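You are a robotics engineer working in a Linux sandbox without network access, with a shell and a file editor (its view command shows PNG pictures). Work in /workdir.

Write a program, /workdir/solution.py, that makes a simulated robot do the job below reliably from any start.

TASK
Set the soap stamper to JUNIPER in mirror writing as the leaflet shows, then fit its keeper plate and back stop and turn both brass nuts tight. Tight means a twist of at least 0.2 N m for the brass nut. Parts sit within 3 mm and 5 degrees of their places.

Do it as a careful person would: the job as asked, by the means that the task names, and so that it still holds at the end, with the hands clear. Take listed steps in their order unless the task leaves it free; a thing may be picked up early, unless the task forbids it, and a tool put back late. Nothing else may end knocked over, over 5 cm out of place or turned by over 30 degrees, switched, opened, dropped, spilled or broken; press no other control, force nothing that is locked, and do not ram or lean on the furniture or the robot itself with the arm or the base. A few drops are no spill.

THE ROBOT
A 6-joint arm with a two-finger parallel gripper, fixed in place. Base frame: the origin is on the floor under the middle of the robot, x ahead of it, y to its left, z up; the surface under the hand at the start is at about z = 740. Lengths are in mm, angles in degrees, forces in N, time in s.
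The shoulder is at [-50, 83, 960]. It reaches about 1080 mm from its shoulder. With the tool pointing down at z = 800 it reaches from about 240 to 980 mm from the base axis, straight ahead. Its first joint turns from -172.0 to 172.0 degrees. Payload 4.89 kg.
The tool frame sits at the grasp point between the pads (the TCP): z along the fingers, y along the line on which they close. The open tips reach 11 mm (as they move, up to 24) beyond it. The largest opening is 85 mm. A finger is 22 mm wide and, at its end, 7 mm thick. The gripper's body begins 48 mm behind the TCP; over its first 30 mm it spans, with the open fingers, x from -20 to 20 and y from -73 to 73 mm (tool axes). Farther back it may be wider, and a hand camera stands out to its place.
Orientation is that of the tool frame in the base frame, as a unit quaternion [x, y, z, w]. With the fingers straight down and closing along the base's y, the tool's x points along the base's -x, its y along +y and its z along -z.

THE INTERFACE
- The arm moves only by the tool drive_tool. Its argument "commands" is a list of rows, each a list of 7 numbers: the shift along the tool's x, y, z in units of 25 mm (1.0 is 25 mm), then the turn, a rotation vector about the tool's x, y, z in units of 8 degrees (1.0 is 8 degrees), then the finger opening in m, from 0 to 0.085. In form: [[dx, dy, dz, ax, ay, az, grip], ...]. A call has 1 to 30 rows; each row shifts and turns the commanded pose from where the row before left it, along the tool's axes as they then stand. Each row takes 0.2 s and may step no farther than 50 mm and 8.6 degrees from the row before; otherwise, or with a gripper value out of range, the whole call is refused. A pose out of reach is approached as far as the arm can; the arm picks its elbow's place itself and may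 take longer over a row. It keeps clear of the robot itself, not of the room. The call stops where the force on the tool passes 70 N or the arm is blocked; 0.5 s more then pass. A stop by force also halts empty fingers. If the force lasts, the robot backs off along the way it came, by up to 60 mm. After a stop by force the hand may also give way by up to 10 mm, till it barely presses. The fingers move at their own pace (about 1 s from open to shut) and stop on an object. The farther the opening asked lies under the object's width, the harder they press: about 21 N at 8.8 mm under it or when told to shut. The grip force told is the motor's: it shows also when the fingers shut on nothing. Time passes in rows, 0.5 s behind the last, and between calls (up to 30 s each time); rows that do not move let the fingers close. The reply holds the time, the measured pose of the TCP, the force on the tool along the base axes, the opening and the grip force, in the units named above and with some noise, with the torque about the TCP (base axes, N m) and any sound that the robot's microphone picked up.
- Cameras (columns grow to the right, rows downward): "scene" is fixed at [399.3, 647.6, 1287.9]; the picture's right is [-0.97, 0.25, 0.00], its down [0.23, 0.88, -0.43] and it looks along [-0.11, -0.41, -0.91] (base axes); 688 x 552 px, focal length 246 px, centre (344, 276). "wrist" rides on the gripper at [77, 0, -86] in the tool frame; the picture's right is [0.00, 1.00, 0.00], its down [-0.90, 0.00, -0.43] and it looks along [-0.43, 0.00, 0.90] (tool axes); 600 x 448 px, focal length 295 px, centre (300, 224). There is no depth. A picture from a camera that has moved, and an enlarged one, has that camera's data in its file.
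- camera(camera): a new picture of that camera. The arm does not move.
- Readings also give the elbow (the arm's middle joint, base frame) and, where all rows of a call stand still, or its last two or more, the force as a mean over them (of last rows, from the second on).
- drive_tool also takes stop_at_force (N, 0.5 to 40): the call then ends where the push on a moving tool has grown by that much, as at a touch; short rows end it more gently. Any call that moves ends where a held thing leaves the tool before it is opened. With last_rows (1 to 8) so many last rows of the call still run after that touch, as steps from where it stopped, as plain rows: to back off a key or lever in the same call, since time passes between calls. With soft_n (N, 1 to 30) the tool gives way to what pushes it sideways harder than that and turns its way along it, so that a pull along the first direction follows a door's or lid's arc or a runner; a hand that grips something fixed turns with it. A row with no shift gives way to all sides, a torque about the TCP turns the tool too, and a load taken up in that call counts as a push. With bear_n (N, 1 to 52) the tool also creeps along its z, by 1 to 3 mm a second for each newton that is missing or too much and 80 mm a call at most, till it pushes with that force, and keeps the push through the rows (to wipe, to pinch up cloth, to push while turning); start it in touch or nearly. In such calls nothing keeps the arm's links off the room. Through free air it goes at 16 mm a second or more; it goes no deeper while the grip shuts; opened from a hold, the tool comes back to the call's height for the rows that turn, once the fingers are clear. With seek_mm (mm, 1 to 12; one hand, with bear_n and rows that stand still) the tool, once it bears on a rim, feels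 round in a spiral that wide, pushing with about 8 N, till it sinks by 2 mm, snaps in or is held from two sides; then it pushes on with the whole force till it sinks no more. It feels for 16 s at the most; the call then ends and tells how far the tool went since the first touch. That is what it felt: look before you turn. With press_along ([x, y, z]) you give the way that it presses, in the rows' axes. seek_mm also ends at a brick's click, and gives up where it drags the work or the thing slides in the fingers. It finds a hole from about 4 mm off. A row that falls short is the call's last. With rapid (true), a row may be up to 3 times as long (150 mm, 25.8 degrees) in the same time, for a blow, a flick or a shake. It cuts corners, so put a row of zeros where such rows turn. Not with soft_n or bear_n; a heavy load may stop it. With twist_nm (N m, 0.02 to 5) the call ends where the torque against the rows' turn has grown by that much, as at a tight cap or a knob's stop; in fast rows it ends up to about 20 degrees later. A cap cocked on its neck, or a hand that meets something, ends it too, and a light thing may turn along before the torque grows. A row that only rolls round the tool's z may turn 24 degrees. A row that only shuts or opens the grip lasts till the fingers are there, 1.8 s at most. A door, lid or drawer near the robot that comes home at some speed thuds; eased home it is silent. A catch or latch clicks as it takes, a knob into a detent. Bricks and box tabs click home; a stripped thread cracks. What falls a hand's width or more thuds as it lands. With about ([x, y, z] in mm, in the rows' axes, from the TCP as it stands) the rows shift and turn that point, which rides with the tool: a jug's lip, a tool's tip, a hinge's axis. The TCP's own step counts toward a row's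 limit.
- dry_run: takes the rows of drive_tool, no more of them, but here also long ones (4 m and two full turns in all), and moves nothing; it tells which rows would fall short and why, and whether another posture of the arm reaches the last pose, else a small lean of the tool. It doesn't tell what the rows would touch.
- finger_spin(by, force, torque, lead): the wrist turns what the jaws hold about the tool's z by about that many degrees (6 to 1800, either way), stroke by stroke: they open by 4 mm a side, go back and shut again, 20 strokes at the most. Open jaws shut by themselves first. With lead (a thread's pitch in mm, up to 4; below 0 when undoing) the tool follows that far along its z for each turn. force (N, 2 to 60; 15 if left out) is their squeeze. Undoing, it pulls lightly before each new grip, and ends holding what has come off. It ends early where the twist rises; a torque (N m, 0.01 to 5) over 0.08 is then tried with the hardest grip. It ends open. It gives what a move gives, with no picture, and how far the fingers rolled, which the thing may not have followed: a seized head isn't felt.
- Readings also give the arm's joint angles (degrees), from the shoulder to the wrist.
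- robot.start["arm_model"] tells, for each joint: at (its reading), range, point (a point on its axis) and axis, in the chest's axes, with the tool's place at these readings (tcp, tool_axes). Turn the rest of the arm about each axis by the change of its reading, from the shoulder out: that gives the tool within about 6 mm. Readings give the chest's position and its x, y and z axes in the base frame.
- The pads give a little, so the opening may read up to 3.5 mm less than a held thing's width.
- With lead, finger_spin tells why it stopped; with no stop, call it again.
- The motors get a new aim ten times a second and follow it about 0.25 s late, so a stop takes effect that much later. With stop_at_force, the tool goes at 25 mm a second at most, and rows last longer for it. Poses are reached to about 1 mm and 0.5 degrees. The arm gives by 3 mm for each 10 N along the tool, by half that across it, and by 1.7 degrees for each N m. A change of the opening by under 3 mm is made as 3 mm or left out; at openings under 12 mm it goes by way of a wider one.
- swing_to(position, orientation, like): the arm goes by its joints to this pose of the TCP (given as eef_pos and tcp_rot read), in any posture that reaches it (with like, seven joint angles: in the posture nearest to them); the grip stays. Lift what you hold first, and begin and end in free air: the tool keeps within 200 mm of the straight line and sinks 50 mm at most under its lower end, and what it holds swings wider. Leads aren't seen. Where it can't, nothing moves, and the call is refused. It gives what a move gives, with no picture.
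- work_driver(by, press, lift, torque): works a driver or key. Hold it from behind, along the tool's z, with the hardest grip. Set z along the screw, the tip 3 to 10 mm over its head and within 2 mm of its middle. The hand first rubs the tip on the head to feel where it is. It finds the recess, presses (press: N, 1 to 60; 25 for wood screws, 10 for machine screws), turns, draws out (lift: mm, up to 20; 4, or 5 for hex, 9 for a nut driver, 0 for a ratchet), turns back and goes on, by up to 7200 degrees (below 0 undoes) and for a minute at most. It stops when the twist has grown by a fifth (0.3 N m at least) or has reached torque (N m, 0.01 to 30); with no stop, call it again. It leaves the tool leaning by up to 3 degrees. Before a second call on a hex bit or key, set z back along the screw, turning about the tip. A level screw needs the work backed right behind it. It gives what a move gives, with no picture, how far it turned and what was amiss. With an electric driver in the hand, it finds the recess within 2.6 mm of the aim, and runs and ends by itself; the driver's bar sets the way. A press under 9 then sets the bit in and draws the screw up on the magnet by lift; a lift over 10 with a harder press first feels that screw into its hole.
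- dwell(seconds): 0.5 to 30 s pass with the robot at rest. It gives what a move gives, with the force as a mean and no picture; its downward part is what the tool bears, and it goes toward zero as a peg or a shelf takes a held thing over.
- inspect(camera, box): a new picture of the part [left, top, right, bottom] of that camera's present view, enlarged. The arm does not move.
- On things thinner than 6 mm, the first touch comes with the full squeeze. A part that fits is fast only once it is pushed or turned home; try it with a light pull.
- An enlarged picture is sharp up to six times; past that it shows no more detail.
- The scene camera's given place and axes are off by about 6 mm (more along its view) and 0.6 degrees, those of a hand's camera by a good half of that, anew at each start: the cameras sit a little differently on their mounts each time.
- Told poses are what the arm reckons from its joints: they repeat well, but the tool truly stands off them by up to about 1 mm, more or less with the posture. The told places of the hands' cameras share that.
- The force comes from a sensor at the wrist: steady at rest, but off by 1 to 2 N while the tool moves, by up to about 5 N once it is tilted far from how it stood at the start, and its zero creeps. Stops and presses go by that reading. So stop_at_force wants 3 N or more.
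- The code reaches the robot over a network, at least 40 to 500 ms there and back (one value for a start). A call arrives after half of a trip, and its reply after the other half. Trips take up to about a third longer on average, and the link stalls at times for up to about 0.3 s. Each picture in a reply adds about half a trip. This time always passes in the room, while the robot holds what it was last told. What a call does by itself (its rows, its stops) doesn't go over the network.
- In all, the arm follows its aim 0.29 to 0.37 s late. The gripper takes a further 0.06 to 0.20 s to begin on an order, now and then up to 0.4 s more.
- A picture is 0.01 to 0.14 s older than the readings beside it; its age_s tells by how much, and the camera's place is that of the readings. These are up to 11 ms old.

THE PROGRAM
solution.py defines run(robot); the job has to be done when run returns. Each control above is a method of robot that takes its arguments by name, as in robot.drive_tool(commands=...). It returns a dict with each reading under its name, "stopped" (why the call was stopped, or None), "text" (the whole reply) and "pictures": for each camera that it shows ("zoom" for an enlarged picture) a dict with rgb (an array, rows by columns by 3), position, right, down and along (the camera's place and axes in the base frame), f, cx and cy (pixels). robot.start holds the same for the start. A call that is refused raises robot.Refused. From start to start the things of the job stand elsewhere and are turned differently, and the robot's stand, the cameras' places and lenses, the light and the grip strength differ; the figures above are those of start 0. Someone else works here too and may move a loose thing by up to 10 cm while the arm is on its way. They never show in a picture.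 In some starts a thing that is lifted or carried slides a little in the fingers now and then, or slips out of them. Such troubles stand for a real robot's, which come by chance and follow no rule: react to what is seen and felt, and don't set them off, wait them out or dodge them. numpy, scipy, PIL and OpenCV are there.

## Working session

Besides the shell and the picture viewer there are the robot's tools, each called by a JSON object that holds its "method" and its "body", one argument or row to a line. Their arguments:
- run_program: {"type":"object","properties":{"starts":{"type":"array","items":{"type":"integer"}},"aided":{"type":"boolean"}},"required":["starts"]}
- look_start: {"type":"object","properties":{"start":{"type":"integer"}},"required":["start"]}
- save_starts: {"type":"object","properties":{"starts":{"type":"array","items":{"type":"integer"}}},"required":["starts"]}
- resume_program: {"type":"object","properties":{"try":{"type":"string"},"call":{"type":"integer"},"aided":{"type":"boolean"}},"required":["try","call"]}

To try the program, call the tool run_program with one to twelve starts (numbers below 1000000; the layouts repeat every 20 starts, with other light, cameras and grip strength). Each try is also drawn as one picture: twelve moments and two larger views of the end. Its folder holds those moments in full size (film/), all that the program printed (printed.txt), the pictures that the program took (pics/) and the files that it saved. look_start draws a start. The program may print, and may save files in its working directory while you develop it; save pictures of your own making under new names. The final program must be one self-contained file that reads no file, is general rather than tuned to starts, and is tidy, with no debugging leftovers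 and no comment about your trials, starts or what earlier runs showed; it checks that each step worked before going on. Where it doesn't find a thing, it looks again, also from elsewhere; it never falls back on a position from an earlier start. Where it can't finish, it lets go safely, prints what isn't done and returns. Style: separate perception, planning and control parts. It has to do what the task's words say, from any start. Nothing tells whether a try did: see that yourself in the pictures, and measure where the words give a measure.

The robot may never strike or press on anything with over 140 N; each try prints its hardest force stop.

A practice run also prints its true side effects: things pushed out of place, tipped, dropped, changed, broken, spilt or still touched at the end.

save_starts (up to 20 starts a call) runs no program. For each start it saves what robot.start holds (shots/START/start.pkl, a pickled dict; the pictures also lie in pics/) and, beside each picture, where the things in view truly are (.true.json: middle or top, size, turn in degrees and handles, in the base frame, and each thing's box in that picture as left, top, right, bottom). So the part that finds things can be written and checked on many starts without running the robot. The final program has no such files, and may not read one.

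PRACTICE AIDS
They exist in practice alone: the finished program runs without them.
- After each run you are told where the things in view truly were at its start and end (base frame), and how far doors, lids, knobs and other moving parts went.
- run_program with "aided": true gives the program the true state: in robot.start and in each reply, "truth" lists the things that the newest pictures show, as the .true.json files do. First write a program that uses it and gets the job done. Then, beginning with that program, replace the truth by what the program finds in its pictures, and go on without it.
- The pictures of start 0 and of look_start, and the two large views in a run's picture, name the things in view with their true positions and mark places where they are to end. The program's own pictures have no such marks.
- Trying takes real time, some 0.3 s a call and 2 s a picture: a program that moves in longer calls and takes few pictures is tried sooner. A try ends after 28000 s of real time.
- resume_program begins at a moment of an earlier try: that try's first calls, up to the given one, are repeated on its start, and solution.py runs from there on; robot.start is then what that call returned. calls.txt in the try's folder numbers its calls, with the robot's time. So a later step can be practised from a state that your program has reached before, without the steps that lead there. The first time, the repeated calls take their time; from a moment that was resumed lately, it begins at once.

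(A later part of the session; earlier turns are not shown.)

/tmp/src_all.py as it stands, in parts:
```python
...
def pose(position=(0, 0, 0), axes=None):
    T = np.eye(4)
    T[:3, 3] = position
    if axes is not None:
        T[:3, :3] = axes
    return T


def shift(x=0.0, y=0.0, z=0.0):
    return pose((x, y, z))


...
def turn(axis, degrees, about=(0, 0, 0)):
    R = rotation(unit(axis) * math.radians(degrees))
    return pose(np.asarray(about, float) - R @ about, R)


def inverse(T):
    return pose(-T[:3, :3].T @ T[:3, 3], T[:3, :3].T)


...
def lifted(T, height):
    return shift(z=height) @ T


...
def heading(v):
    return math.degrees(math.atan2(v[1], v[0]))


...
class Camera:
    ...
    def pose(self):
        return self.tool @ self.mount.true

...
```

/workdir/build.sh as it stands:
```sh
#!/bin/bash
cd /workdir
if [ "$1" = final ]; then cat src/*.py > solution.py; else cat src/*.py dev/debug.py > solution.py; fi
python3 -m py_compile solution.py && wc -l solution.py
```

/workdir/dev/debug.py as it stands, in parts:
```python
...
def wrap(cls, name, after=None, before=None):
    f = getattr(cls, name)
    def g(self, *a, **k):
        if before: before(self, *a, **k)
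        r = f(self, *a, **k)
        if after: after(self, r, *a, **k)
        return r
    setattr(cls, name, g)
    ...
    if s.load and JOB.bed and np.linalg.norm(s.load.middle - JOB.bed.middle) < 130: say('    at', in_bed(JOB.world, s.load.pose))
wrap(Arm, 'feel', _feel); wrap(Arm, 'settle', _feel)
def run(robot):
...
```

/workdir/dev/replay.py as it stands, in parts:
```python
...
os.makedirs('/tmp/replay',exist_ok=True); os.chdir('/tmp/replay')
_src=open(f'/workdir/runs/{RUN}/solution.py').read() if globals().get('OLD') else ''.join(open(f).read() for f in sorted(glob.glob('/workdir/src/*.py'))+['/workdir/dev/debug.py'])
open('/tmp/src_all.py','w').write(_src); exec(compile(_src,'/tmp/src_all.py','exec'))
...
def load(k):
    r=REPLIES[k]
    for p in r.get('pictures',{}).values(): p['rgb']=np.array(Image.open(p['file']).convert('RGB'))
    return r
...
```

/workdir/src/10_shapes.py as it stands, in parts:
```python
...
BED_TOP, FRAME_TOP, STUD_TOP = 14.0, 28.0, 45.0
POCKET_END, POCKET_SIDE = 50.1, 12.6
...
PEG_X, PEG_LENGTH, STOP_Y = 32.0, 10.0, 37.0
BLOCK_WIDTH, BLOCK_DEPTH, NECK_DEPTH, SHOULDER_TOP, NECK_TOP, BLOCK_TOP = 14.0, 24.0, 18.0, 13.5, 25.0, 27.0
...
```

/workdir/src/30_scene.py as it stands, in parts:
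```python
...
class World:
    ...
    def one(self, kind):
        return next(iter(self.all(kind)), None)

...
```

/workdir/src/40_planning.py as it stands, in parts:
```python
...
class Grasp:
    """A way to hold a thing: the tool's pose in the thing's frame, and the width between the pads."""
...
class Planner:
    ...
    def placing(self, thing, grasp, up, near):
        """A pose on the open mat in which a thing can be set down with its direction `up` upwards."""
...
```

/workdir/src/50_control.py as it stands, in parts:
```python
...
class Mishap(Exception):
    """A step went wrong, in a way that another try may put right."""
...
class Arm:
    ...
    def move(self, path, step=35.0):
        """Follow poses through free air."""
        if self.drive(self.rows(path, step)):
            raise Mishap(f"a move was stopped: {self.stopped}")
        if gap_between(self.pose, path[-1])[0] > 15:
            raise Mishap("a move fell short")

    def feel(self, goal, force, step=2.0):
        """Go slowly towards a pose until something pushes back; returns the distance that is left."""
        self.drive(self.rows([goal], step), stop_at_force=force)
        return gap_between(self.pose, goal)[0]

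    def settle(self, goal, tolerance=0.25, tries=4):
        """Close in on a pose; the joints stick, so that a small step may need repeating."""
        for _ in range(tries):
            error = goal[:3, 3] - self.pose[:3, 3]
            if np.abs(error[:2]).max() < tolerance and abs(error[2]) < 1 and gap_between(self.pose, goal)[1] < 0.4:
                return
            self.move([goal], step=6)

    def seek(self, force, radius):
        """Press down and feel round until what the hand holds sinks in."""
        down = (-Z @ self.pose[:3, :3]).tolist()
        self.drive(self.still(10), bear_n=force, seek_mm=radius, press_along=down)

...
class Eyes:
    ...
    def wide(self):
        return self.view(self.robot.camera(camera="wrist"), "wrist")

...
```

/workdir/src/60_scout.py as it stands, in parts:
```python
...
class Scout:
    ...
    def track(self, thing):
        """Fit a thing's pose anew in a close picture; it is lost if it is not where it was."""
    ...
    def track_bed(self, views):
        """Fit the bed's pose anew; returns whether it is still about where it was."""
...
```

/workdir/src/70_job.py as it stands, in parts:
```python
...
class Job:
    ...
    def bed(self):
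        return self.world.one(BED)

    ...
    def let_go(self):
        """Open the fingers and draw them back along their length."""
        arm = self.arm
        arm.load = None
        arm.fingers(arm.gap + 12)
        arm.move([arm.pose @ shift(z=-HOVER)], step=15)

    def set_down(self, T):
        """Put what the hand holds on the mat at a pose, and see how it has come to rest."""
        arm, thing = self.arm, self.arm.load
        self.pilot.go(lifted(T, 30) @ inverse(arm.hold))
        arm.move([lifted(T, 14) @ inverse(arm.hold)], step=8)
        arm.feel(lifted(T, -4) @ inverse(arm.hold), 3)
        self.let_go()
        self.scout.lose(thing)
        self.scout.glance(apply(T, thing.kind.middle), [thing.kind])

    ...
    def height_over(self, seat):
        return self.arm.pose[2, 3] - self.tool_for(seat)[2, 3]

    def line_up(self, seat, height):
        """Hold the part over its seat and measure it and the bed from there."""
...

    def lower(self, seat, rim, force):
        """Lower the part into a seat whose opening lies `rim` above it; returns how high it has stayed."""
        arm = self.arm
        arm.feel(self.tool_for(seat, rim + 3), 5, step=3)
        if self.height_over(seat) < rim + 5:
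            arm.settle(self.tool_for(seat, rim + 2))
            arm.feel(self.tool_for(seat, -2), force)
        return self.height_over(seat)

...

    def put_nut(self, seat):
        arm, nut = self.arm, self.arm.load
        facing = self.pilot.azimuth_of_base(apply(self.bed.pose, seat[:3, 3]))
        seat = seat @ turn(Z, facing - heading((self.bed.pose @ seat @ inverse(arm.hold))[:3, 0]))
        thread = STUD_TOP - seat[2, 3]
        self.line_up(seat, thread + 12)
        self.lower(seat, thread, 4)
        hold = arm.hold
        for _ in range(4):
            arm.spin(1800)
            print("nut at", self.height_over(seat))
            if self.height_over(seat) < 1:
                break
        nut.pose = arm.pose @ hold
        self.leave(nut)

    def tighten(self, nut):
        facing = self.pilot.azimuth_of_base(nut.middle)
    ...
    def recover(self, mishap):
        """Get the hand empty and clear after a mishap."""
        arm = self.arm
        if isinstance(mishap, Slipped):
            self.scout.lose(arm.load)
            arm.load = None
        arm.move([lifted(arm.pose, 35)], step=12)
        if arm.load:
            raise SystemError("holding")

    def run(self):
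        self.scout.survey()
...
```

```bash
cd /workdir && cat > dev/l.sh <<'E'
#!/bin/bash
# compact log view: l.sh RUN [from] [to]
awk -v a=${2:-0} -v b=${3:-99999} '{ if (match($0,/\[[0-9]+\]/)) n=substr($0,RSTART+1,RLENGTH-2)+0; if (n>=a && n<=b) print }' /workdir/runs/$1/log.txt | sed -e "s/drive_tool {'stop_at_force': \([0-9]*\)}/feel\1/" -e 's/: the force on the tool ch[a-z ]*//' -e 's/  */ /g' -e 's/ Tz=[-0-9.]* p=.*gap=/ gap=/' | grep -v 'feel[57] stop= ' | cut -c1-${W:-150}
E
chmod +x dev/l.sh; dev/l.sh 012_start3 | grep -v -e glance -e look_over | sed -n '1p;8,200p'
```

```text
[23] mount [ 0.64 4.37 -1.73] [-0.04 -0.07 -0.1 ] bed [614.14 137.66 740.11] ~stamp bed d=[ 0.13 -1.33 0.11] tilt 0 dyaw -0.2
[67] fittings board [ 629.1 -135.9 750.3] tilt 0 s0.68 ~fittings d=[-0.91 -1.87 0.33] tilt 0 dyaw -0.2 sure
[67] dismissed 14
[67] TAKE block J [633.6 528.4 753.6] tilt 0 s0.84 ~letter j d=[ 1.61 -0.65 -0.4 ] tilt 0 dyaw -0.4 lean 0 w18.0 o34.0 cpu 27
[69] track block J [632.3 528.5 753.7] tilt 0 s0.92 ~letter j d=[ 0.26 -0.5 -0.26] tilt 0 dyaw -0.6 
[74] took; gap 18.0
[79] load [ 0.33 0.07 -0.01] [-0. 0.1 0. ] [ 0.77 0.77 51.62 51.62]
[79] bed True [614.05 137.95 740.33] 17.81 s0.86
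[81] at [41.57 0.12 30.74] r[-0.4 -0.2 -0. ]
[85] at [40.8 -0.4 29.65] r[ 0.3 -0.3 -0. ]
[86] feel6 stop= F=[-0.8, 0.3, 5.2] gap=18.0
[86] at [41.51 -0.17 14.02] r[0. 0.1 0.1]
[87] feel4 stop=row 4F=[-1.0, 0.2, 3.0] gap=18.0
[87] at [42.64 0.41 14.12] r[0. 0.1 0.1]
[90] bed True [613.93 138.13 740.19] 17.84 s0.89
[91] track block J [654.8 151.1 767.9] tilt 0 s0.87 ~letter j d=[ 0.8 -0.87 -0.09] tilt 0 dyaw -0.5 [42.85 -0.15 14.22] r[ 0. 0.1 -0.4]
[91] TAKE block U [590.5 474.7 762.1] tilt 0 s0.88 ~letter u d=[ 1.45 -0.26 -0.9 ] tilt 0 dyaw 0.2 lean 0 w18.0 o34.0 cpu 28
[94] track block U [589. 474.2 762.2] tilt 0 s0.86 ~letter u d=[ 0. -0.75 -0.79] tilt 0 dyaw -0.4 
[99] took; gap 18.0
[101] drive_tool {} stop=row 20: the held thing left the to F=[-0.1, 0.4, 0.6] gap=5.6
>>> [101] Trying again: the block U slipped from the fingers
[101] lose block U [611.7 315.9 810.5] tilt 0 s0.86 ~letter a d=[-3.3 17.9 47.52] tilt 0 dyaw -160.4
[105] TAKE block U [610.7 335.6 762.1] tilt 0 s0.85 ~letter u d=[ 0.65 -1.37 -0.87] tilt 0 dyaw -0.2 lean 0 w18.0 o34.0 cpu 28
[107] track block U [610.1 335.8 762.3] tilt 0 s0.90 ~letter u d=[ 0.08 -1.2 -0.73] tilt 0 dyaw -0.3 
[112] took; gap 18.0
[117] load [ 0.6 -0.52 -0.07] [ 0. 1. -0.] [ 0.82 0.82 57.84 57.84]
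[117] bed True [614.06 138.1 740.38] 17.81 s0.88
[119] at [27.79 0.12 30.78] r[-0. -0.5 -0.1]
[120] at [26.87 0.33 30.42] r[ 0.1 0.3 -0.1]
[121] feel6 stop= F=[0.1, 0.4, 3.4] gap=18.0
[121] at [27.38 -0.25 13.54] r[-0.3 0. -0.1]
[122] feel4 stop=row 4F=[-0.6, 0.0, 0.7] gap=18.0
[122] at [28.83 -0.41 13.63] r[-0.3 0.1 -0.1]
[125] bed True [613.85 137.99 740.15] 17.81 s0.89
[126] track block U [641.4 147.3 767.4] tilt 0 s0.85 ~letter u d=[ 0.44 -0.69 -0.6 ] tilt 0 dyaw -1.0 [29.07 0.38 13.74] r[-0.2 0.2 -0.8]
[126] TAKE block N [664.9 346.2 762.2] tilt 0 s0.84 ~letter n d=[ 0.9 -0.81 -0.84] tilt 0 dyaw -1.2 lean 0 w18.0 o34.0 cpu 29
[128] track block N [665. 346.5 762.3] tilt 0 s0.90 ~letter n d=[ 1.05 -0.45 -0.71] tilt 0 dyaw -0.8 
[133] took; gap 18.0
[138] load [ 0.32 -0.02 -0.06] [-0. 0.5 0.1] [ 0.72 0.72 54.26 54.26]
[138] bed True [614.26 137.63 740.12] 17.79 s0.87
[140] at [13.16 0.01 31.37] r[0.2 0.1 0.2]
[144] at [13.33 0.82 29.57] r[0.1 0.1 0.2]
[145] feel6 stop= F=[-0.2, 2.1, 5.5] gap=18.0
[145] at [13.67 -0.15 13.71] r[-0.1 -0.4 0.3]
[146] feel4 stop=row 4F=[-1.5, 0.6, 3.0] gap=18.0
[146] at [15.15 -0.27 13.69] r[-0.3 -0.2 0.3]
[149] bed True [613.97 137.8 740.13] 17.75 s0.86
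[150] track block N [628.6 142. 767.4] tilt 0 s0.84 ~letter n d=[ 0.56 -1.03 -0.59] tilt 0 dyaw -0.3 [15.19 -0.55 13.78] r[-0.3 -0.2 -0.1]
[150] TAKE block I [672.4 422.3 762.1] tilt 0 s0.87 ~letter i d=[ 1.37 -0.68 -0.87] tilt 0 dyaw -0.5 lean 0 w18.0 o34.0 cpu 29
[152] track block I [671.7 422.3 762.3] tilt 0 s0.88 ~letter i d=[ 0.74 -0.66 -0.72] tilt 0 dyaw 179.9 
[157] took; gap 18.0
[162] load [ 0.33 -0.2 -0.01] [-0. 0.8 0.1] [ 0.8 0.8 57.74 57.74]
[162] bed True [614.33 137.92 740.05] 17.77 s0.87
[164] at [-1.34 -0.11 30.93] r[-0. -0.2 -0.2]
[168] at [-1.68 -0.62 30.17] r[ 0.1 0.5 -0.5]
[169] feel6 stop= F=[-0.5, -0.1, 3.5] gap=18.0
[169] at [-1.04 0.24 13.94] r[-0. -0.3 0. ]
[170] feel4 stop=row 4F=[-1.3, -0.3, 3.8] gap=18.0
[170] at [ 0.73 0.42 13.63] r[-0.1 -0.2 0. ]
[173] bed True [614.3 137.92 739.99] 17.81 s0.87
[174] track block I [614.9 138.6 767.2] tilt 0 s0.87 ~letter i d=[ 0.85 -1.36 -0.78] tilt 0 dyaw 179.5 [ 0.77 0.49 13.73] r[-0.1 -0.1 -0.3]
[174] TAKE block P [586. 386.8 762.1] tilt 0 s0.86 ~letter p d=[ 0.98 -1.17 -0.87] tilt 0 dyaw 0.3 lean 0 w18.0 o34.0 cpu 30
[176] track block P [585.6 386.2 762.2] tilt 0 s0.91 ~letter p d=[ 0.61 -1.77 -0.76] tilt 0 dyaw 0.1 
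[181] took; gap 18.0
[186] load [ 1.09 -0.22 0.01] [-0.1 0.9 0.1] [ 0.76 0.76 55.3 55.3 ]
[186] bed True [614.39 137.71 740.16] 17.78 s0.84
[188] at [-14.08 -0.46 30.97] r[-0.4 -0.3 -0.1]
[192] at [-15.26 0.02 30.34] r[ 0. -0.1 -0.1]
[193] feel6 stop= F=[-0.8, 0.1, 5.4] gap=18.0
[193] at [-15.06 -0.1 13.52] r[ 0.2 0.2 -0.1]
[194] feel4 stop= F=[-3.9, -0.4, 4.7] gap=18.0
[194] at [-13.13 0.49 13.4 ] r[ 0.3 0.5 -0.1]
[197] bed True [614.07 137.69 740.16] 17.78 s0.89
[198] track block P [601.8 134.1 767.2] tilt 1 s0.83 ~letter p d=[ 0.77 -0.86 -0.83] tilt 0 dyaw -0.3 [-12.91 0.45 13.5 ] r[ 0.3 0.5 -0. ]
[198] TAKE block E [677.8 471.6 762.1] tilt 0 s0.83 ~letter e d=[ 1.77 -0.37 -0.87] tilt 0 dyaw -0.9 lean 0 w18.0 o34.0 cpu 30
[200] track block E [676.3 471.4 762.3] tilt 0 s0.91 ~letter e d=[ 0.35 -0.55 -0.74] tilt 0 dyaw -0.8 
[205] took; gap 18.0
[210] load [ 0.51 -0.33 -0.02] [-0. 0.5 -0.1] [ 0.79 0.79 65.8 65.8 ]
[210] bed True [614.43 137.6 740.09] 17.74 s0.85
[212] at [-28.88 0.17 31.16] r[ 0.1 -0.2 0.1]
[216] at [-29.57 0.1 30.44] r[-0.1 0.1 0.3]
[217] feel6 stop=row 10F=[0.5, 0.2, 1.0] gap=18.0
[217] at [-29.3 -0.27 13.65] r[ 0.1 -0.1 -0.2]
[218] feel4 stop= F=[-2.4, -0.7, 0.1] gap=18.0
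[218] at [-27.04 -0.25 14.33] r[ 0. 0.2 -0.1]
[221] bed True [614.12 137.72 740.15] 17.84 s0.87
[222] track block E [588. 129.3 768.1] tilt 0 s0.89 ~letter e d=[-0.03 -0.71 0.06] tilt 0 dyaw 0.1 [-27.52 -0.01 14.41] r[ 0.1 0.2 -0.7]
[222] TAKE block R [566.4 331.6 753.6] tilt 0 s0.83 ~letter r d=[ 0.39 -0.41 -0.38] tilt 0 dyaw 1.1 lean 0 w18.0 o34.0 cpu 31
[224] track block R [566.5 331.2 753.7] tilt 0 s0.91 ~letter r d=[ 0.47 -0.82 -0.3 ] tilt 0 dyaw 0.4 
[229] took; gap 18.0
[234] load [ 1.18 -0.28 3.35] [0. 0.8 0. ] [ 0.77 0.48 65.87 19.52]
[234] bed True [614.4 137.55 740.21] 17.74 s0.82
[236] feel5 stop=row 5F=[-0.2, 0.2, 0.6] gap=18.0
[236] at [-41.83 -0.01 36.9 ] r[0.1 0.1 0.2]
>>> [236] Trying again: the block R did not go in
>>> [237] self.recover(mishap)
 ~~~~~~~~~~~~^^^^^^^^
 File "solution.py", line 1928, in recover
 raise SystemError("holding")
SystemError: holding

[237] Traceback (most recent call last):
 File "solution.py", line 1913, in install
 put(seat)
 ~~~^^^^^^
 File "solution.py", line 1855, in put_block
 raise Mishap(f"the {block.name} did not go in")
<run_path>.Mishap: the block R did not go in

During handling of the above exception, another exception occurred:

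Traceback (most recent call last):
 File "solution.py", line 2016, in run
 JOB.run()
 ~~~~~~~^^
 File "solution.py", line 1933, in run
 self.install(BLOCK, letter, seat, self.put_block)
 ~~~~~~~~~~~~^^^^^^^^^^^^^^^^^^^^^^^^^^^^^^^^^^^^^
 File "solution.py", line 1917, in install
 self.recover(mishap)
 ~~~~~~~~~~~~^^^^^^^^
 File "solution.py", line 1928, in recover
 raise SystemError("holding")
SystemError: holding

[237] end; cpu 32
```

```bash
cd /workdir && python3 - <<'E'
p='/workdir/src/50_control.py'; s=open(p).read()
a=s.index("    def settle("); b=s.index("    def seek(")
s=s[:a]+s[b:]
open(p,'w').write(s)
p='/workdir/src/70_job.py'; s=open(p).read()
a=s.index("    def lower("); b=s.index("    def put_nut(")
s=s[:a]+'''    def lower(self, seat, heights, force):
        """Lower the part towards a seat step by step; returns how far above the seat it is then.

        The steps do not turn the tool: the wrist's joints stick, and would jump.
        """
        arm = self.arm
        for height in heights:
            for _ in range(2):
                way = lifted(self.bed.pose @ seat, height)[:3, 3] - arm.load.pose[:3, 3]
                if arm.feel(shift(*way) @ arm.pose, force) < 1.5 or self.height_over(seat) < 1:
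                    break
            if self.height_over(seat) > max(height, 0) + 2:
                break
        return self.height_over(seat)

    def insert(self, seat, rim, force):
        """Put the part into a seat whose opening lies `rim` above it, feeling for the way where it catches."""
        if self.lower(seat, (rim + 4, rim + 1.5, -1.5), force) > 1.5:
            self.arm.seek(force + 2, 2.5)
        if self.height_over(seat) > 2:
            raise Mishap(f"the {self.arm.load.name} did not go in")

    def leave(self, thing, seat):
        """Let go of a part on its seat, draw back and see how it sits."""
        self.let_go()
        local = inverse(self.bed.pose) @ thing.pose
        thing.pose = self.bed.pose @ shift(*local[:2, 3], seat[2, 3]) @ turn(Z, heading(local[:3, 0]))
        thing.fitted = True
        self.scout.track_bed([self.eyes.wide()])
        self.scout.track(thing)

    def put_block(self, seat):
        """Lower a block a little apart from the one before it, then slide it up to that one."""
        arm, block = self.arm, self.arm.load
        room = seat[0, 3] - BLOCK_WIDTH / 2 + POCKET_END
        apart, entry = shift(x=-2.3) @ seat, shift(x=-min(2.3, room / 2)) @ seat
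        self.line_up(apart, BLOCK_TOP + 4)
        self.lower(apart, [NECK_TOP - 3], 6)
        self.insert(entry, FRAME_TOP - BED_TOP, 7)
        if room > BLOCK_WIDTH:
            arm.feel(shift(*self.bed.pose[:3, 0] * 3.5) @ lifted(arm.pose, 0.8), 4, step=1)
        self.leave(block, seat)

    def put_plate(self, seat):
        plate = self.arm.load
        self.line_up(seat, STUD_TOP - FRAME_TOP + 9)
        self.insert(seat, STUD_TOP - FRAME_TOP, 6)
        self.leave(plate, seat)

    def put_stop(self, seat):
        stop = self.arm.load
        self.line_up(seat, PEG_LENGTH + 14)
        self.insert(seat, PEG_LENGTH, 8)
        self.leave(stop, seat)

'''+s[b:]
s=s.replace('''        self.lower(seat, thread, 4)
        hold = arm.hold
''','''        self.lower(seat, (thread + 4, thread + 1.5, thread - 4), 4)
        hold = arm.hold
''').replace("        self.leave(nut)\n\n    def tighten","        self.leave(nut, seat)\n\n    def tighten").replace("        self.leave(nut)\n","        self.let_go()\n")
s=s.replace('''        arm.move([lifted(arm.pose, 35)], step=12)
        if arm.load:
            raise SystemError("holding")
''','''        arm.move([lifted(arm.pose, 35)], step=12)
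        if arm.load:
            goal = self.planner.placing(arm.load, Grasp(inverse(arm.hold), arm.width), Z, arm.load.middle)
            self.set_down(goal)
''')
open(p,'w').write(s)
p='/workdir/dev/debug.py'; s=open(p).read()
s=s.replace("wrap(Arm, 'settle', _feel)","wrap(Arm, 'seek', _feel)")
open(p,'w').write(s)
E
./build.sh
```

```text
2025 solution.py
```

{"method": "run_program", "body": {
  "starts": [18],
  "aided": true
}}

```text
start 18: the program ran to its end; ended at 1409 s after 797 calls; force stops 0; side effects: none; picture: runs/013_start18/film.png
truly, at the start (base frame, mm): stamp bed middle [621.0, 224.0, 762.0], turned 121.0 degrees; letter j block middle [696.0, 597.0, 763.0], turned 92.0 degrees; letter u block middle [653.0, 604.0, 763.0], turned -124.0 degrees; letter n block middle [658.0, 387.0, 763.0], turned -145.0 degrees; letter i block middle [606.0, 667.0, 754.0], turned -75.0 degrees; letter p block middle [565.0, 445.0, 754.0], turned 17.0 degrees; letter e block middle [685.0, 444.0, 763.0], turned -90.0 degrees; letter r block middle [685.0, 550.0, 763.0], turned -16.0 degrees; keeper plate middle [610.0, -50.0, 764.0], turned -90.0 degrees; back stop middle [690.0, -50.0, 776.0], turned -90.0 degrees; brass nut middle [626.0, -191.0, 749.0], turned -63.0 degrees; brass nut middle [699.0, 31.0, 758.0], turned -98.0 degrees; letter a block middle [615.0, 398.0, 763.0], turned -90.0 degrees
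truly, at the end (base frame, mm): stamp bed middle [621.0, 224.0, 762.0], turned 121.0 degrees; letter j block middle [600.0, 259.0, 768.0], turned 120.0 degrees; letter u block middle [607.0, 246.0, 768.0], turned 121.0 degrees; letter n block middle [615.0, 233.0, 768.0], turned 119.0 degrees; letter i block middle [624.0, 220.0, 768.0], turned -60.0 degrees; letter p block middle [631.0, 208.0, 768.0], turned 120.0 degrees; letter e block middle [639.0, 187.0, 768.0], turned -62.0 degrees; letter r block middle [440.0, 169.0, 754.0], turned 24.0 degrees; keeper plate middle [610.0, -50.0, 764.0], turned -90.0 degrees; back stop middle [690.0, -50.0, 776.0], turned -90.0 degrees; brass nut middle [626.0, -191.0, 749.0], turned -63.0 degrees; brass nut middle [699.0, 31.0, 758.0], turned -98.0 degrees; letter a block middle [615.0, 398.0, 763.0], turned -90.0 degrees; fittings board middle [650.0, -50.0, 750.0], turned -90.0 degrees; type board middle [650.0, 490.0, 744.0], turned -90.0 degrees; letter t block middle [685.0, 490.0, 763.0], turned -90.0 degrees
Trying again: the block P did not go in
Trying again: the block P did not go in
Trying again: the block P did not go in
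Trying again: the block P did not go in
Trying again: the block P did not go in
Trying again: the block P did not go in
Trying again: the block P did not go in
Trying again: the block P did not go in
Trying again: the block R did not go in
Trying again: the block R did not go in
Trying again: the block R did not go in
Trying again: the block R did not go in
Trying again: the block R did not go in
Trying again: the block R did not go in
Trying again: the block R did not go in
Trying again: the block R did not go in
Trying again: the block R did not go in
Trying again: the block R did not go in
Trying again: the block R did not go in
Trying again: the block R did not go in
    self.install(BLOCK, letter, seat, self.put_block)
    ~~~~~~~~~~~~^^^^^^^^^^^^^^^^^^^^^^^^^^^^^^^^^^^^^
  File "solution.py", line 1922, in install
    raise Mishap(f"the {kind.name} is not in place")
<run_path>.Mishap: the block is not in place
```

```bash
cd /workdir && wc -l src/* && cat src/00_head.py src/10_shapes.py
```

```text
   86 src/00_head.py
  269 src/10_shapes.py
  297 src/20_vision.py
  355 src/30_scene.py
  324 src/40_planning.py
  113 src/50_control.py
  262 src/60_scout.py
  241 src/70_job.py
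 1947 total
"""Set the soap stamper to JUNIPER, then fit its keeper plate, nuts and back stop.

The program has five parts: geometry, part models, perception, planning and
control, followed by the job itself. Lengths are in mm and angles in degrees;
a pose is a 4 x 4 matrix in the robot's base frame unless its name says otherwise.
"""
import functools
import itertools
import math

import cv2
import numpy as np
from scipy import ndimage
from scipy.spatial.transform import Rotation


# =============================================================================
# Geometry
# =============================================================================

X, Y, Z = np.eye(3)


def unit(v):
    v = np.asarray(v, float)
    return v / (np.linalg.norm(v, axis=-1, keepdims=True) + 1e-12)


def pose(position=(0, 0, 0), axes=None):
    T = np.eye(4)
    T[:3, 3] = position
    if axes is not None:
        T[:3, :3] = axes
    return T


def shift(x=0.0, y=0.0, z=0.0):
    return pose((x, y, z))


def rotation(rotvec):
    """Rotation matrix of a rotation vector given in radians."""
    return cv2.Rodrigues(np.asarray(rotvec, float))[0]


def rotvec_of(R):
    return Rotation.from_matrix(R[:3, :3]).as_rotvec()


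def turn(axis, degrees, about=(0, 0, 0)):
    R = rotation(unit(axis) * math.radians(degrees))
    return pose(np.asarray(about, float) - R @ about, R)


def inverse(T):
    return pose(-T[:3, :3].T @ T[:3, 3], T[:3, :3].T)


def apply(T, points):
    return np.asarray(points, float) @ T[:3, :3].T + T[:3, 3]


def lifted(T, height):
    return shift(z=height) @ T


def angle_between(a, b):
    return math.degrees(math.acos(np.clip(unit(a) @ unit(b), -1, 1)))


def gap_between(A, B):
    """Distance and angle between two poses."""
    cos = (np.trace(A[:3, :3].T @ B[:3, :3]) - 1) / 2
    return np.linalg.norm(A[:3, 3] - B[:3, 3]), math.degrees(math.acos(np.clip(cos, -1, 1)))


def heading(v):
    return math.degrees(math.atan2(v[1], v[0]))


def swing(a, b, about=(0, 0, 0)):
    """The smallest turn that takes direction a to direction b."""
    axis = np.cross(a, b)
    return turn(axis if np.linalg.norm(axis) > 1e-9 else X, angle_between(a, b), about)


# =============================================================================
# Part models
# =============================================================================

def rectangle(x0, x1, y0, y1):
    return np.array([(x0, y0), (x1, y0), (x1, y1), (x0, y1)], float)


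def circle(x, y, radius, sides=16):
    a = np.arange(sides) * 2 * math.pi / sides
    return np.c_[x + radius * np.cos(a), y + radius * np.sin(a)]


class Shape:
    """A rigid thing: the edges that show in pictures and the convex solids that it fills."""

    def __init__(self, name, spacing):
        self.name, self.spacing = name, spacing
        self.points, self.tangents, self.normal_a, self.normal_b = (np.zeros((0, 3)) for _ in range(4))
        self.outline_only = np.zeros(0, bool)
        self.solids = []        # (plane normals, plane offsets, corners)
        self.opaque = []        # those of the solids that hide what is behind them
        self.corners = np.zeros((0, 3))

    def edge(self, p, q, normal_a, normal_b, outline_only=False):
        p, q = np.asarray(p, float), np.asarray(q, float)
        count = max(1, int(np.linalg.norm(q - p) / self.spacing + 0.37))
        along = (np.arange(count)[:, None] + 0.75) / (count + 0.5)
        self.points = np.vstack([self.points, p + along * (q - p)])
        self.tangents = np.vstack([self.tangents, np.tile(unit(q - p), (count, 1))])
        self.normal_a = np.vstack([self.normal_a, np.tile(normal_a, (count, 1))])
        self.normal_b = np.vstack([self.normal_b, np.tile(normal_b, (count, 1))])
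        self.outline_only = np.r_[self.outline_only, np.full(count, outline_only)]

    def marking(self, outline, z, up=Z):
        """A flat outline, such as a label or the rim of a hole."""
        for p, q in zip(outline, np.roll(outline, -1, 0)):
            self.edge((*p, z), (*q, z), up, up)

    def extrusion(self, outline, z0, z1, frame=np.eye(3), round_side=False, ends=(True, True)):
        """The edges of a counter-clockwise outline drawn out along the frame's z."""
        following = np.roll(outline, -1, 0)
        sides = unit(np.c_[(following - outline)[:, ::-1] * (1, -1), np.zeros(len(outline))]) @ frame.T
        for i, (p, q) in enumerate(zip(outline, following)):
            for z, way, wanted in zip((z0, z1), (-1, 1), ends):
                if wanted:
                    self.edge(frame @ (*p, z), frame @ (*q, z), sides[i], way * frame[:, 2])
            self.edge(frame @ (*p, z0), frame @ (*p, z1), sides[i - 1], sides[i], round_side)

    def solid(self, outline, z0, z1, opaque=True):
        sides = unit((np.roll(outline, -1, 0) - outline)[:, ::-1] * (1, -1))
        normals = np.vstack([np.c_[sides, np.zeros(len(sides))], -Z, Z])
        offsets = np.r_[(sides * outline).sum(1), -z0, z1]
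        corners = np.array([(*p, z) for z in (z0, z1) for p in outline])
        self.solids.append((normals, offsets, corners))
        self.opaque += self.solids[-1:] if opaque else []
        self.corners = np.vstack([self.corners, corners])

    def prism(self, outline, z0, z1, **options):
        self.extrusion(outline, z0, z1, **options)
        self.solid(outline, z0, z1)

    def window(self, outer, inner, z0, z1):
        """A rectangular slab of half sizes `outer` with an opening of half sizes `inner`."""
        (a, b), (c, d) = outer, inner
        self.extrusion(rectangle(-a, a, -b, b), z0, z1)
        self.marking(rectangle(-c, c, -d, d), z1)
        for part in ((-a, -c, -b, b), (c, a, -b, b), (-c, c, d, b), (-c, c, -b, -d)):
            self.solid(rectangle(*part), z0, z1)

    @property
    def middle(self):
        return (self.corners.max(0) + self.corners.min(0)) / 2

    @property
    def radius(self):
        return np.linalg.norm(self.corners - self.middle, axis=1).max()

    def lowest(self, T):
        return apply(T, self.corners)[:, 2].min()

    def hides(self, eye, points, skin=0.15):
        """Which points lie behind or inside this shape, seen from `eye` (all in the shape's frame)."""
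        rays = points - eye
        hidden = np.zeros(rays.shape[:-1], bool)
        for normals, offsets, _ in self.opaque:
            rate = rays @ normals.T
            crossing = (offsets - skin - eye @ normals.T) / np.where(np.abs(rate) < 1e-9, 1e-9, rate)
            enter = np.where(rate < -1e-9, crossing, 0).max(-1)
            leave = np.where(rate >= -1e-9, crossing, 1).min(-1)
            hidden |= enter < np.minimum(leave, 1)
        return hidden

    def distance(self, points):
        """A lower bound of each point's distance from the shape; below zero inside it."""
        return np.min([(points @ normals.T - offsets).max(-1) for normals, offsets, _ in self.solids], axis=0)


# The bed's frame has x along the row of letters, y towards the back stop and z
# up from the table. Each part's frame has the same axes when the part is in
# place, and its origin in the middle of its underside.
WORD = "JUNIPER"
BED_TOP, FRAME_TOP, STUD_TOP = 14.0, 28.0, 45.0
POCKET_END, POCKET_SIDE = 50.1, 12.6
STUD_X = 80.0
PEG_X, PEG_LENGTH, STOP_Y = 32.0, 10.0, 37.0
BLOCK_WIDTH, BLOCK_DEPTH, NECK_DEPTH, SHOULDER_TOP, NECK_TOP, BLOCK_TOP = 14.0, 24.0, 18.0, 13.5, 25.0, 27.0
PLATE_WIDTH, PLATE_THICKNESS = 44.0, 6.0
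NUT_WIDTH, COLLAR_TOP, NUT_TOP, THREAD_PITCH = 25.4, 8.0, 19.0, 1.0
STOP_LENGTH, STOP_THICKNESS, STOP_TOP = 90.0, 14.0, 50.0
BOARD_TOP, RACK_TOP = 9.0, 21.0
LEAFLET_WIDTH, LEAFLET_LENGTH, LEAFLET_SLOPE = 420.0, 297.0, 63.0
BEVEL = 0.2     # rounded edges show this much inside the true ones

# The type face as strokes on a 4 x 6 grid, in ordinary writing.
BOWL = [(0, 0), (0, 6), (2.9, 6), (4, 5.2), (4, 3.4), (2.9, 2.6), (0, 2.6)]
STROKES = {
    "J": [[(3.6, 6), (3.6, 1.15), (2.6, 0), (1.1, 0), (0.15, 1.15), (0.15, 1.8)]],
    "U": [[(0, 6), (0, 1.1), (1.1, 0), (2.9, 0), (4, 1.1), (4, 6)]],
    "N": [[(0, 0), (0, 6), (4, 0), (4, 6)]],
    "I": [[(2, 0), (2, 6)], [(0.8, 0), (3.2, 0)], [(0.8, 6), (3.2, 6)]],
    "P": [BOWL],
    "E": [[(4, 6), (0, 6), (0, 0), (4, 0)], [(0, 3), (3, 3)]],
    "R": [BOWL, [(2, 2.6), (4, 0)]],
    "A": [[(0, 0), (2, 6), (4, 0)], [(0.7, 1.9), (3.3, 1.9)]],
    "L": [[(0, 6), (0, 0), (4, 0)]],
    "T": [[(0, 6), (4, 6)], [(2, 0), (2, 6)]],
}
SAME_UPSIDE_DOWN = "NI"


def glyph(letter, per_mm):
    """The mirrored letter as it shows on a block's 14 x 18 mm face; rows run along the block's y."""
    fine = 20
    canvas = np.zeros((18 * fine, 14 * fine), np.uint8)
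    for stroke in STROKES[letter]:
        places = (np.array(stroke) - (2, 3)) * (-2.125, 2.083) + (7, 9)
        cv2.polylines(canvas, [np.round(places * fine - 0.5).astype(np.int32)], False, 255, int(2.55 * fine))
    return cv2.resize(canvas, (14 * per_mm, 18 * per_mm), interpolation=cv2.INTER_AREA)


def block_shape(letter=None):
    shape = Shape("block", 1.3)
    w, b, n = BLOCK_WIDTH / 2, BLOCK_DEPTH / 2, NECK_DEPTH / 2
    half = np.array([(b, 2 * BEVEL), (b, SHOULDER_TOP), (n, SHOULDER_TOP), (n, NECK_TOP)]) - BEVEL
    shape.extrusion(np.vstack([half, half[::-1] * (-1, 1)]), BEVEL - w, w - BEVEL, frame=np.column_stack([Y, Z, X]))
    shape.solid(rectangle(BEVEL - w, w - BEVEL, BEVEL - b, b - BEVEL), 0, SHOULDER_TOP - BEVEL)
    shape.solid(rectangle(BEVEL - w, w - BEVEL, BEVEL - n, n - BEVEL), SHOULDER_TOP - 1, NECK_TOP - BEVEL)
    shape.solid(rectangle(-5.5, 5.5, -7.5, 7.5), NECK_TOP, BLOCK_TOP, opaque=False)
    if letter:
        for contour in cv2.findContours(glyph(letter, 20), cv2.RETR_LIST, cv2.CHAIN_APPROX_NONE)[0]:
            shape.marking((cv2.approxPolyDP(contour, 2.5, True)[:, 0] + 0.5) / 20 - (7, 9), BLOCK_TOP)
    return shape


def bed_shape():
    shape = Shape("bed", 3.0)
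    shape.extrusion(rectangle(-110, 110, -50, 50), 2, BED_TOP)      # it stands on rubber feet
    shape.solid(rectangle(-110, 110, -50, 50), 0, BED_TOP)
    shape.window((95 - BEVEL, 22 - BEVEL), (POCKET_END, POCKET_SIDE), BED_TOP, FRAME_TOP - BEVEL)
    shape.marking(rectangle(-60, 60, -43, -31), BED_TOP + 0.2)
    for side in (-1, 1):
        shape.prism(circle(side * STUD_X, 0, 3, 12), FRAME_TOP, STUD_TOP - 1, round_side=True, ends=(True, False))
        shape.marking(circle(side * PEG_X, STOP_Y, 3.55), BED_TOP)
    return shape


def plate_shape():
    shape = Shape("keeper plate", 2.5)
    shape.window((95 - BEVEL, PLATE_WIDTH / 2 - BEVEL), (50, 10), BEVEL, PLATE_THICKNESS - BEVEL)
    for side in (-1, 1):
        shape.marking(circle(side * STUD_X, 0, 3.85), PLATE_THICKNESS - BEVEL)
    return shape


def nut_shape():
    shape = Shape("nut", 2.0)
    shape.prism(circle(0, 0, NUT_WIDTH / 2, 32), COLLAR_TOP, NUT_TOP, round_side=True)
    shape.prism(circle(0, 0, 9.5, 24), 0, COLLAR_TOP, round_side=True, ends=(True, False))
    shape.marking(circle(0, 0, 3.1, 12), NUT_TOP)
    shape.marking(circle(0, 0, 3.1, 12), 0, up=-Z)
    return shape


def stop_shape():
    shape = Shape("back stop", 2.5)
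    a, b = STOP_LENGTH / 2 - BEVEL, STOP_THICKNESS / 2 - BEVEL
    shape.prism(rectangle(-a, a, -b, b), PEG_LENGTH + BEVEL, STOP_TOP - BEVEL)
    shape.spacing = 1.5
    for side in (-1, 1):
        shape.prism(circle(side * PEG_X, 0, 2.9, 12), 0, PEG_LENGTH, round_side=True, ends=(False, False))
    return shape


def board_shape(racks):
    shape = Shape("fittings board" if racks else "type board", 4.0)
    shape.prism(rectangle(-119.6, 119.6, -69.6, 69.6), 0, BOARD_TOP - BEVEL)
    if racks:
        for outline in ((-67, -57, -68, -12), (57, 67, -68, -12), (-50, 50, 30, 50)):
            shape.prism(rectangle(*outline), BOARD_TOP, RACK_TOP - BEVEL)
    return shape


def leaflet_shape():
    """In the frame of the sheet itself: y up its slope, z out of its face, with the stand behind."""
    shape = Shape("leaflet", 8.0)
    outline = rectangle(-LEAFLET_WIDTH / 2, LEAFLET_WIDTH / 2, 0, LEAFLET_LENGTH)
    shape.marking(outline, 0)
    shape.solid(outline, -12, 0)
    shape.solid(rectangle(-LEAFLET_WIDTH / 2, LEAFLET_WIDTH / 2, 0, 0.7 * LEAFLET_LENGTH), -150, 0, opaque=False)
    return shape


BLOCK, BED, PLATE, NUT, STOP = block_shape(), bed_shape(), plate_shape(), nut_shape(), stop_shape()
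LETTERED = {letter: block_shape(letter) for letter in STROKES}
TYPE_BOARD, FITTINGS_BOARD, LEAFLET = board_shape(False), board_shape(True), leaflet_shape()


def fingertip(opening):
    """How far the tips reach beyond the TCP; the fingers swing forward as they shut."""
    return math.sqrt(57.5 ** 2 - (opening / 2 - 5.6) ** 2) - 33.0


def hand_boxes(opening):
    """The gripper as boxes (x0, x1, y0, y1, z0, z1) in the tool frame: fingers first, then the rest."""
    g, tip = opening / 2, fingertip(opening)
    finger = [(-11, 11, g, g + 7.5, tip - 38, tip),
              (-7.5, 7.5, g + 7.5, g + 14, tip - 38, tip - 4),
              (-18, 18, g - 1, g + 33, tip - 56, tip - 38),
              (-20, 20, g - 6, max(70, g + 33), -100, tip - 56)]
    fingers = [(x0, x1, *sorted((side * y0, side * y1)), z0, z1) for x0, x1, y0, y1, z0, z1 in finger for side in (-1, 1)]
    return fingers + [(-20, 20, -42, 42, -100, -48), (-55, -28, -15, 15, -125, -83),
                      (38, 70, -6, 6, -128, -102), (64, 101, -16, 16, -118, -82)]


def hand_shape(opening):
    """The parts of the gripper that the wrist camera sees."""
    shape = Shape("hand", 0)
    for x0, x1, y0, y1, z0, z1 in hand_boxes(opening)[:9]:
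        shape.solid(rectangle(x0, x1, y0, y1), z0, z1)
    return shape


class Thing:
    """Something on the table and what is known of it."""

    def __init__(self, shape, T, letter=None):
        self.kind, self.pose, self.letter = shape, T, letter
        self.fitted = False         # whether it has been put in its place on the bed
        self.sure = False           # whether its pose is known well enough to grasp it
        self.score = 0.0            # of the fit that gave its pose

    @property
    def shape(self):
        return LETTERED.get(self.letter, self.kind)

    @property
    def name(self):
        return f"block {self.letter}" if self.letter else self.kind.name

    @property
    def middle(self):
        return apply(self.pose, self.kind.middle)

    @property
    def tilt(self):
        return angle_between(self.pose[:3, 2], Z)
```

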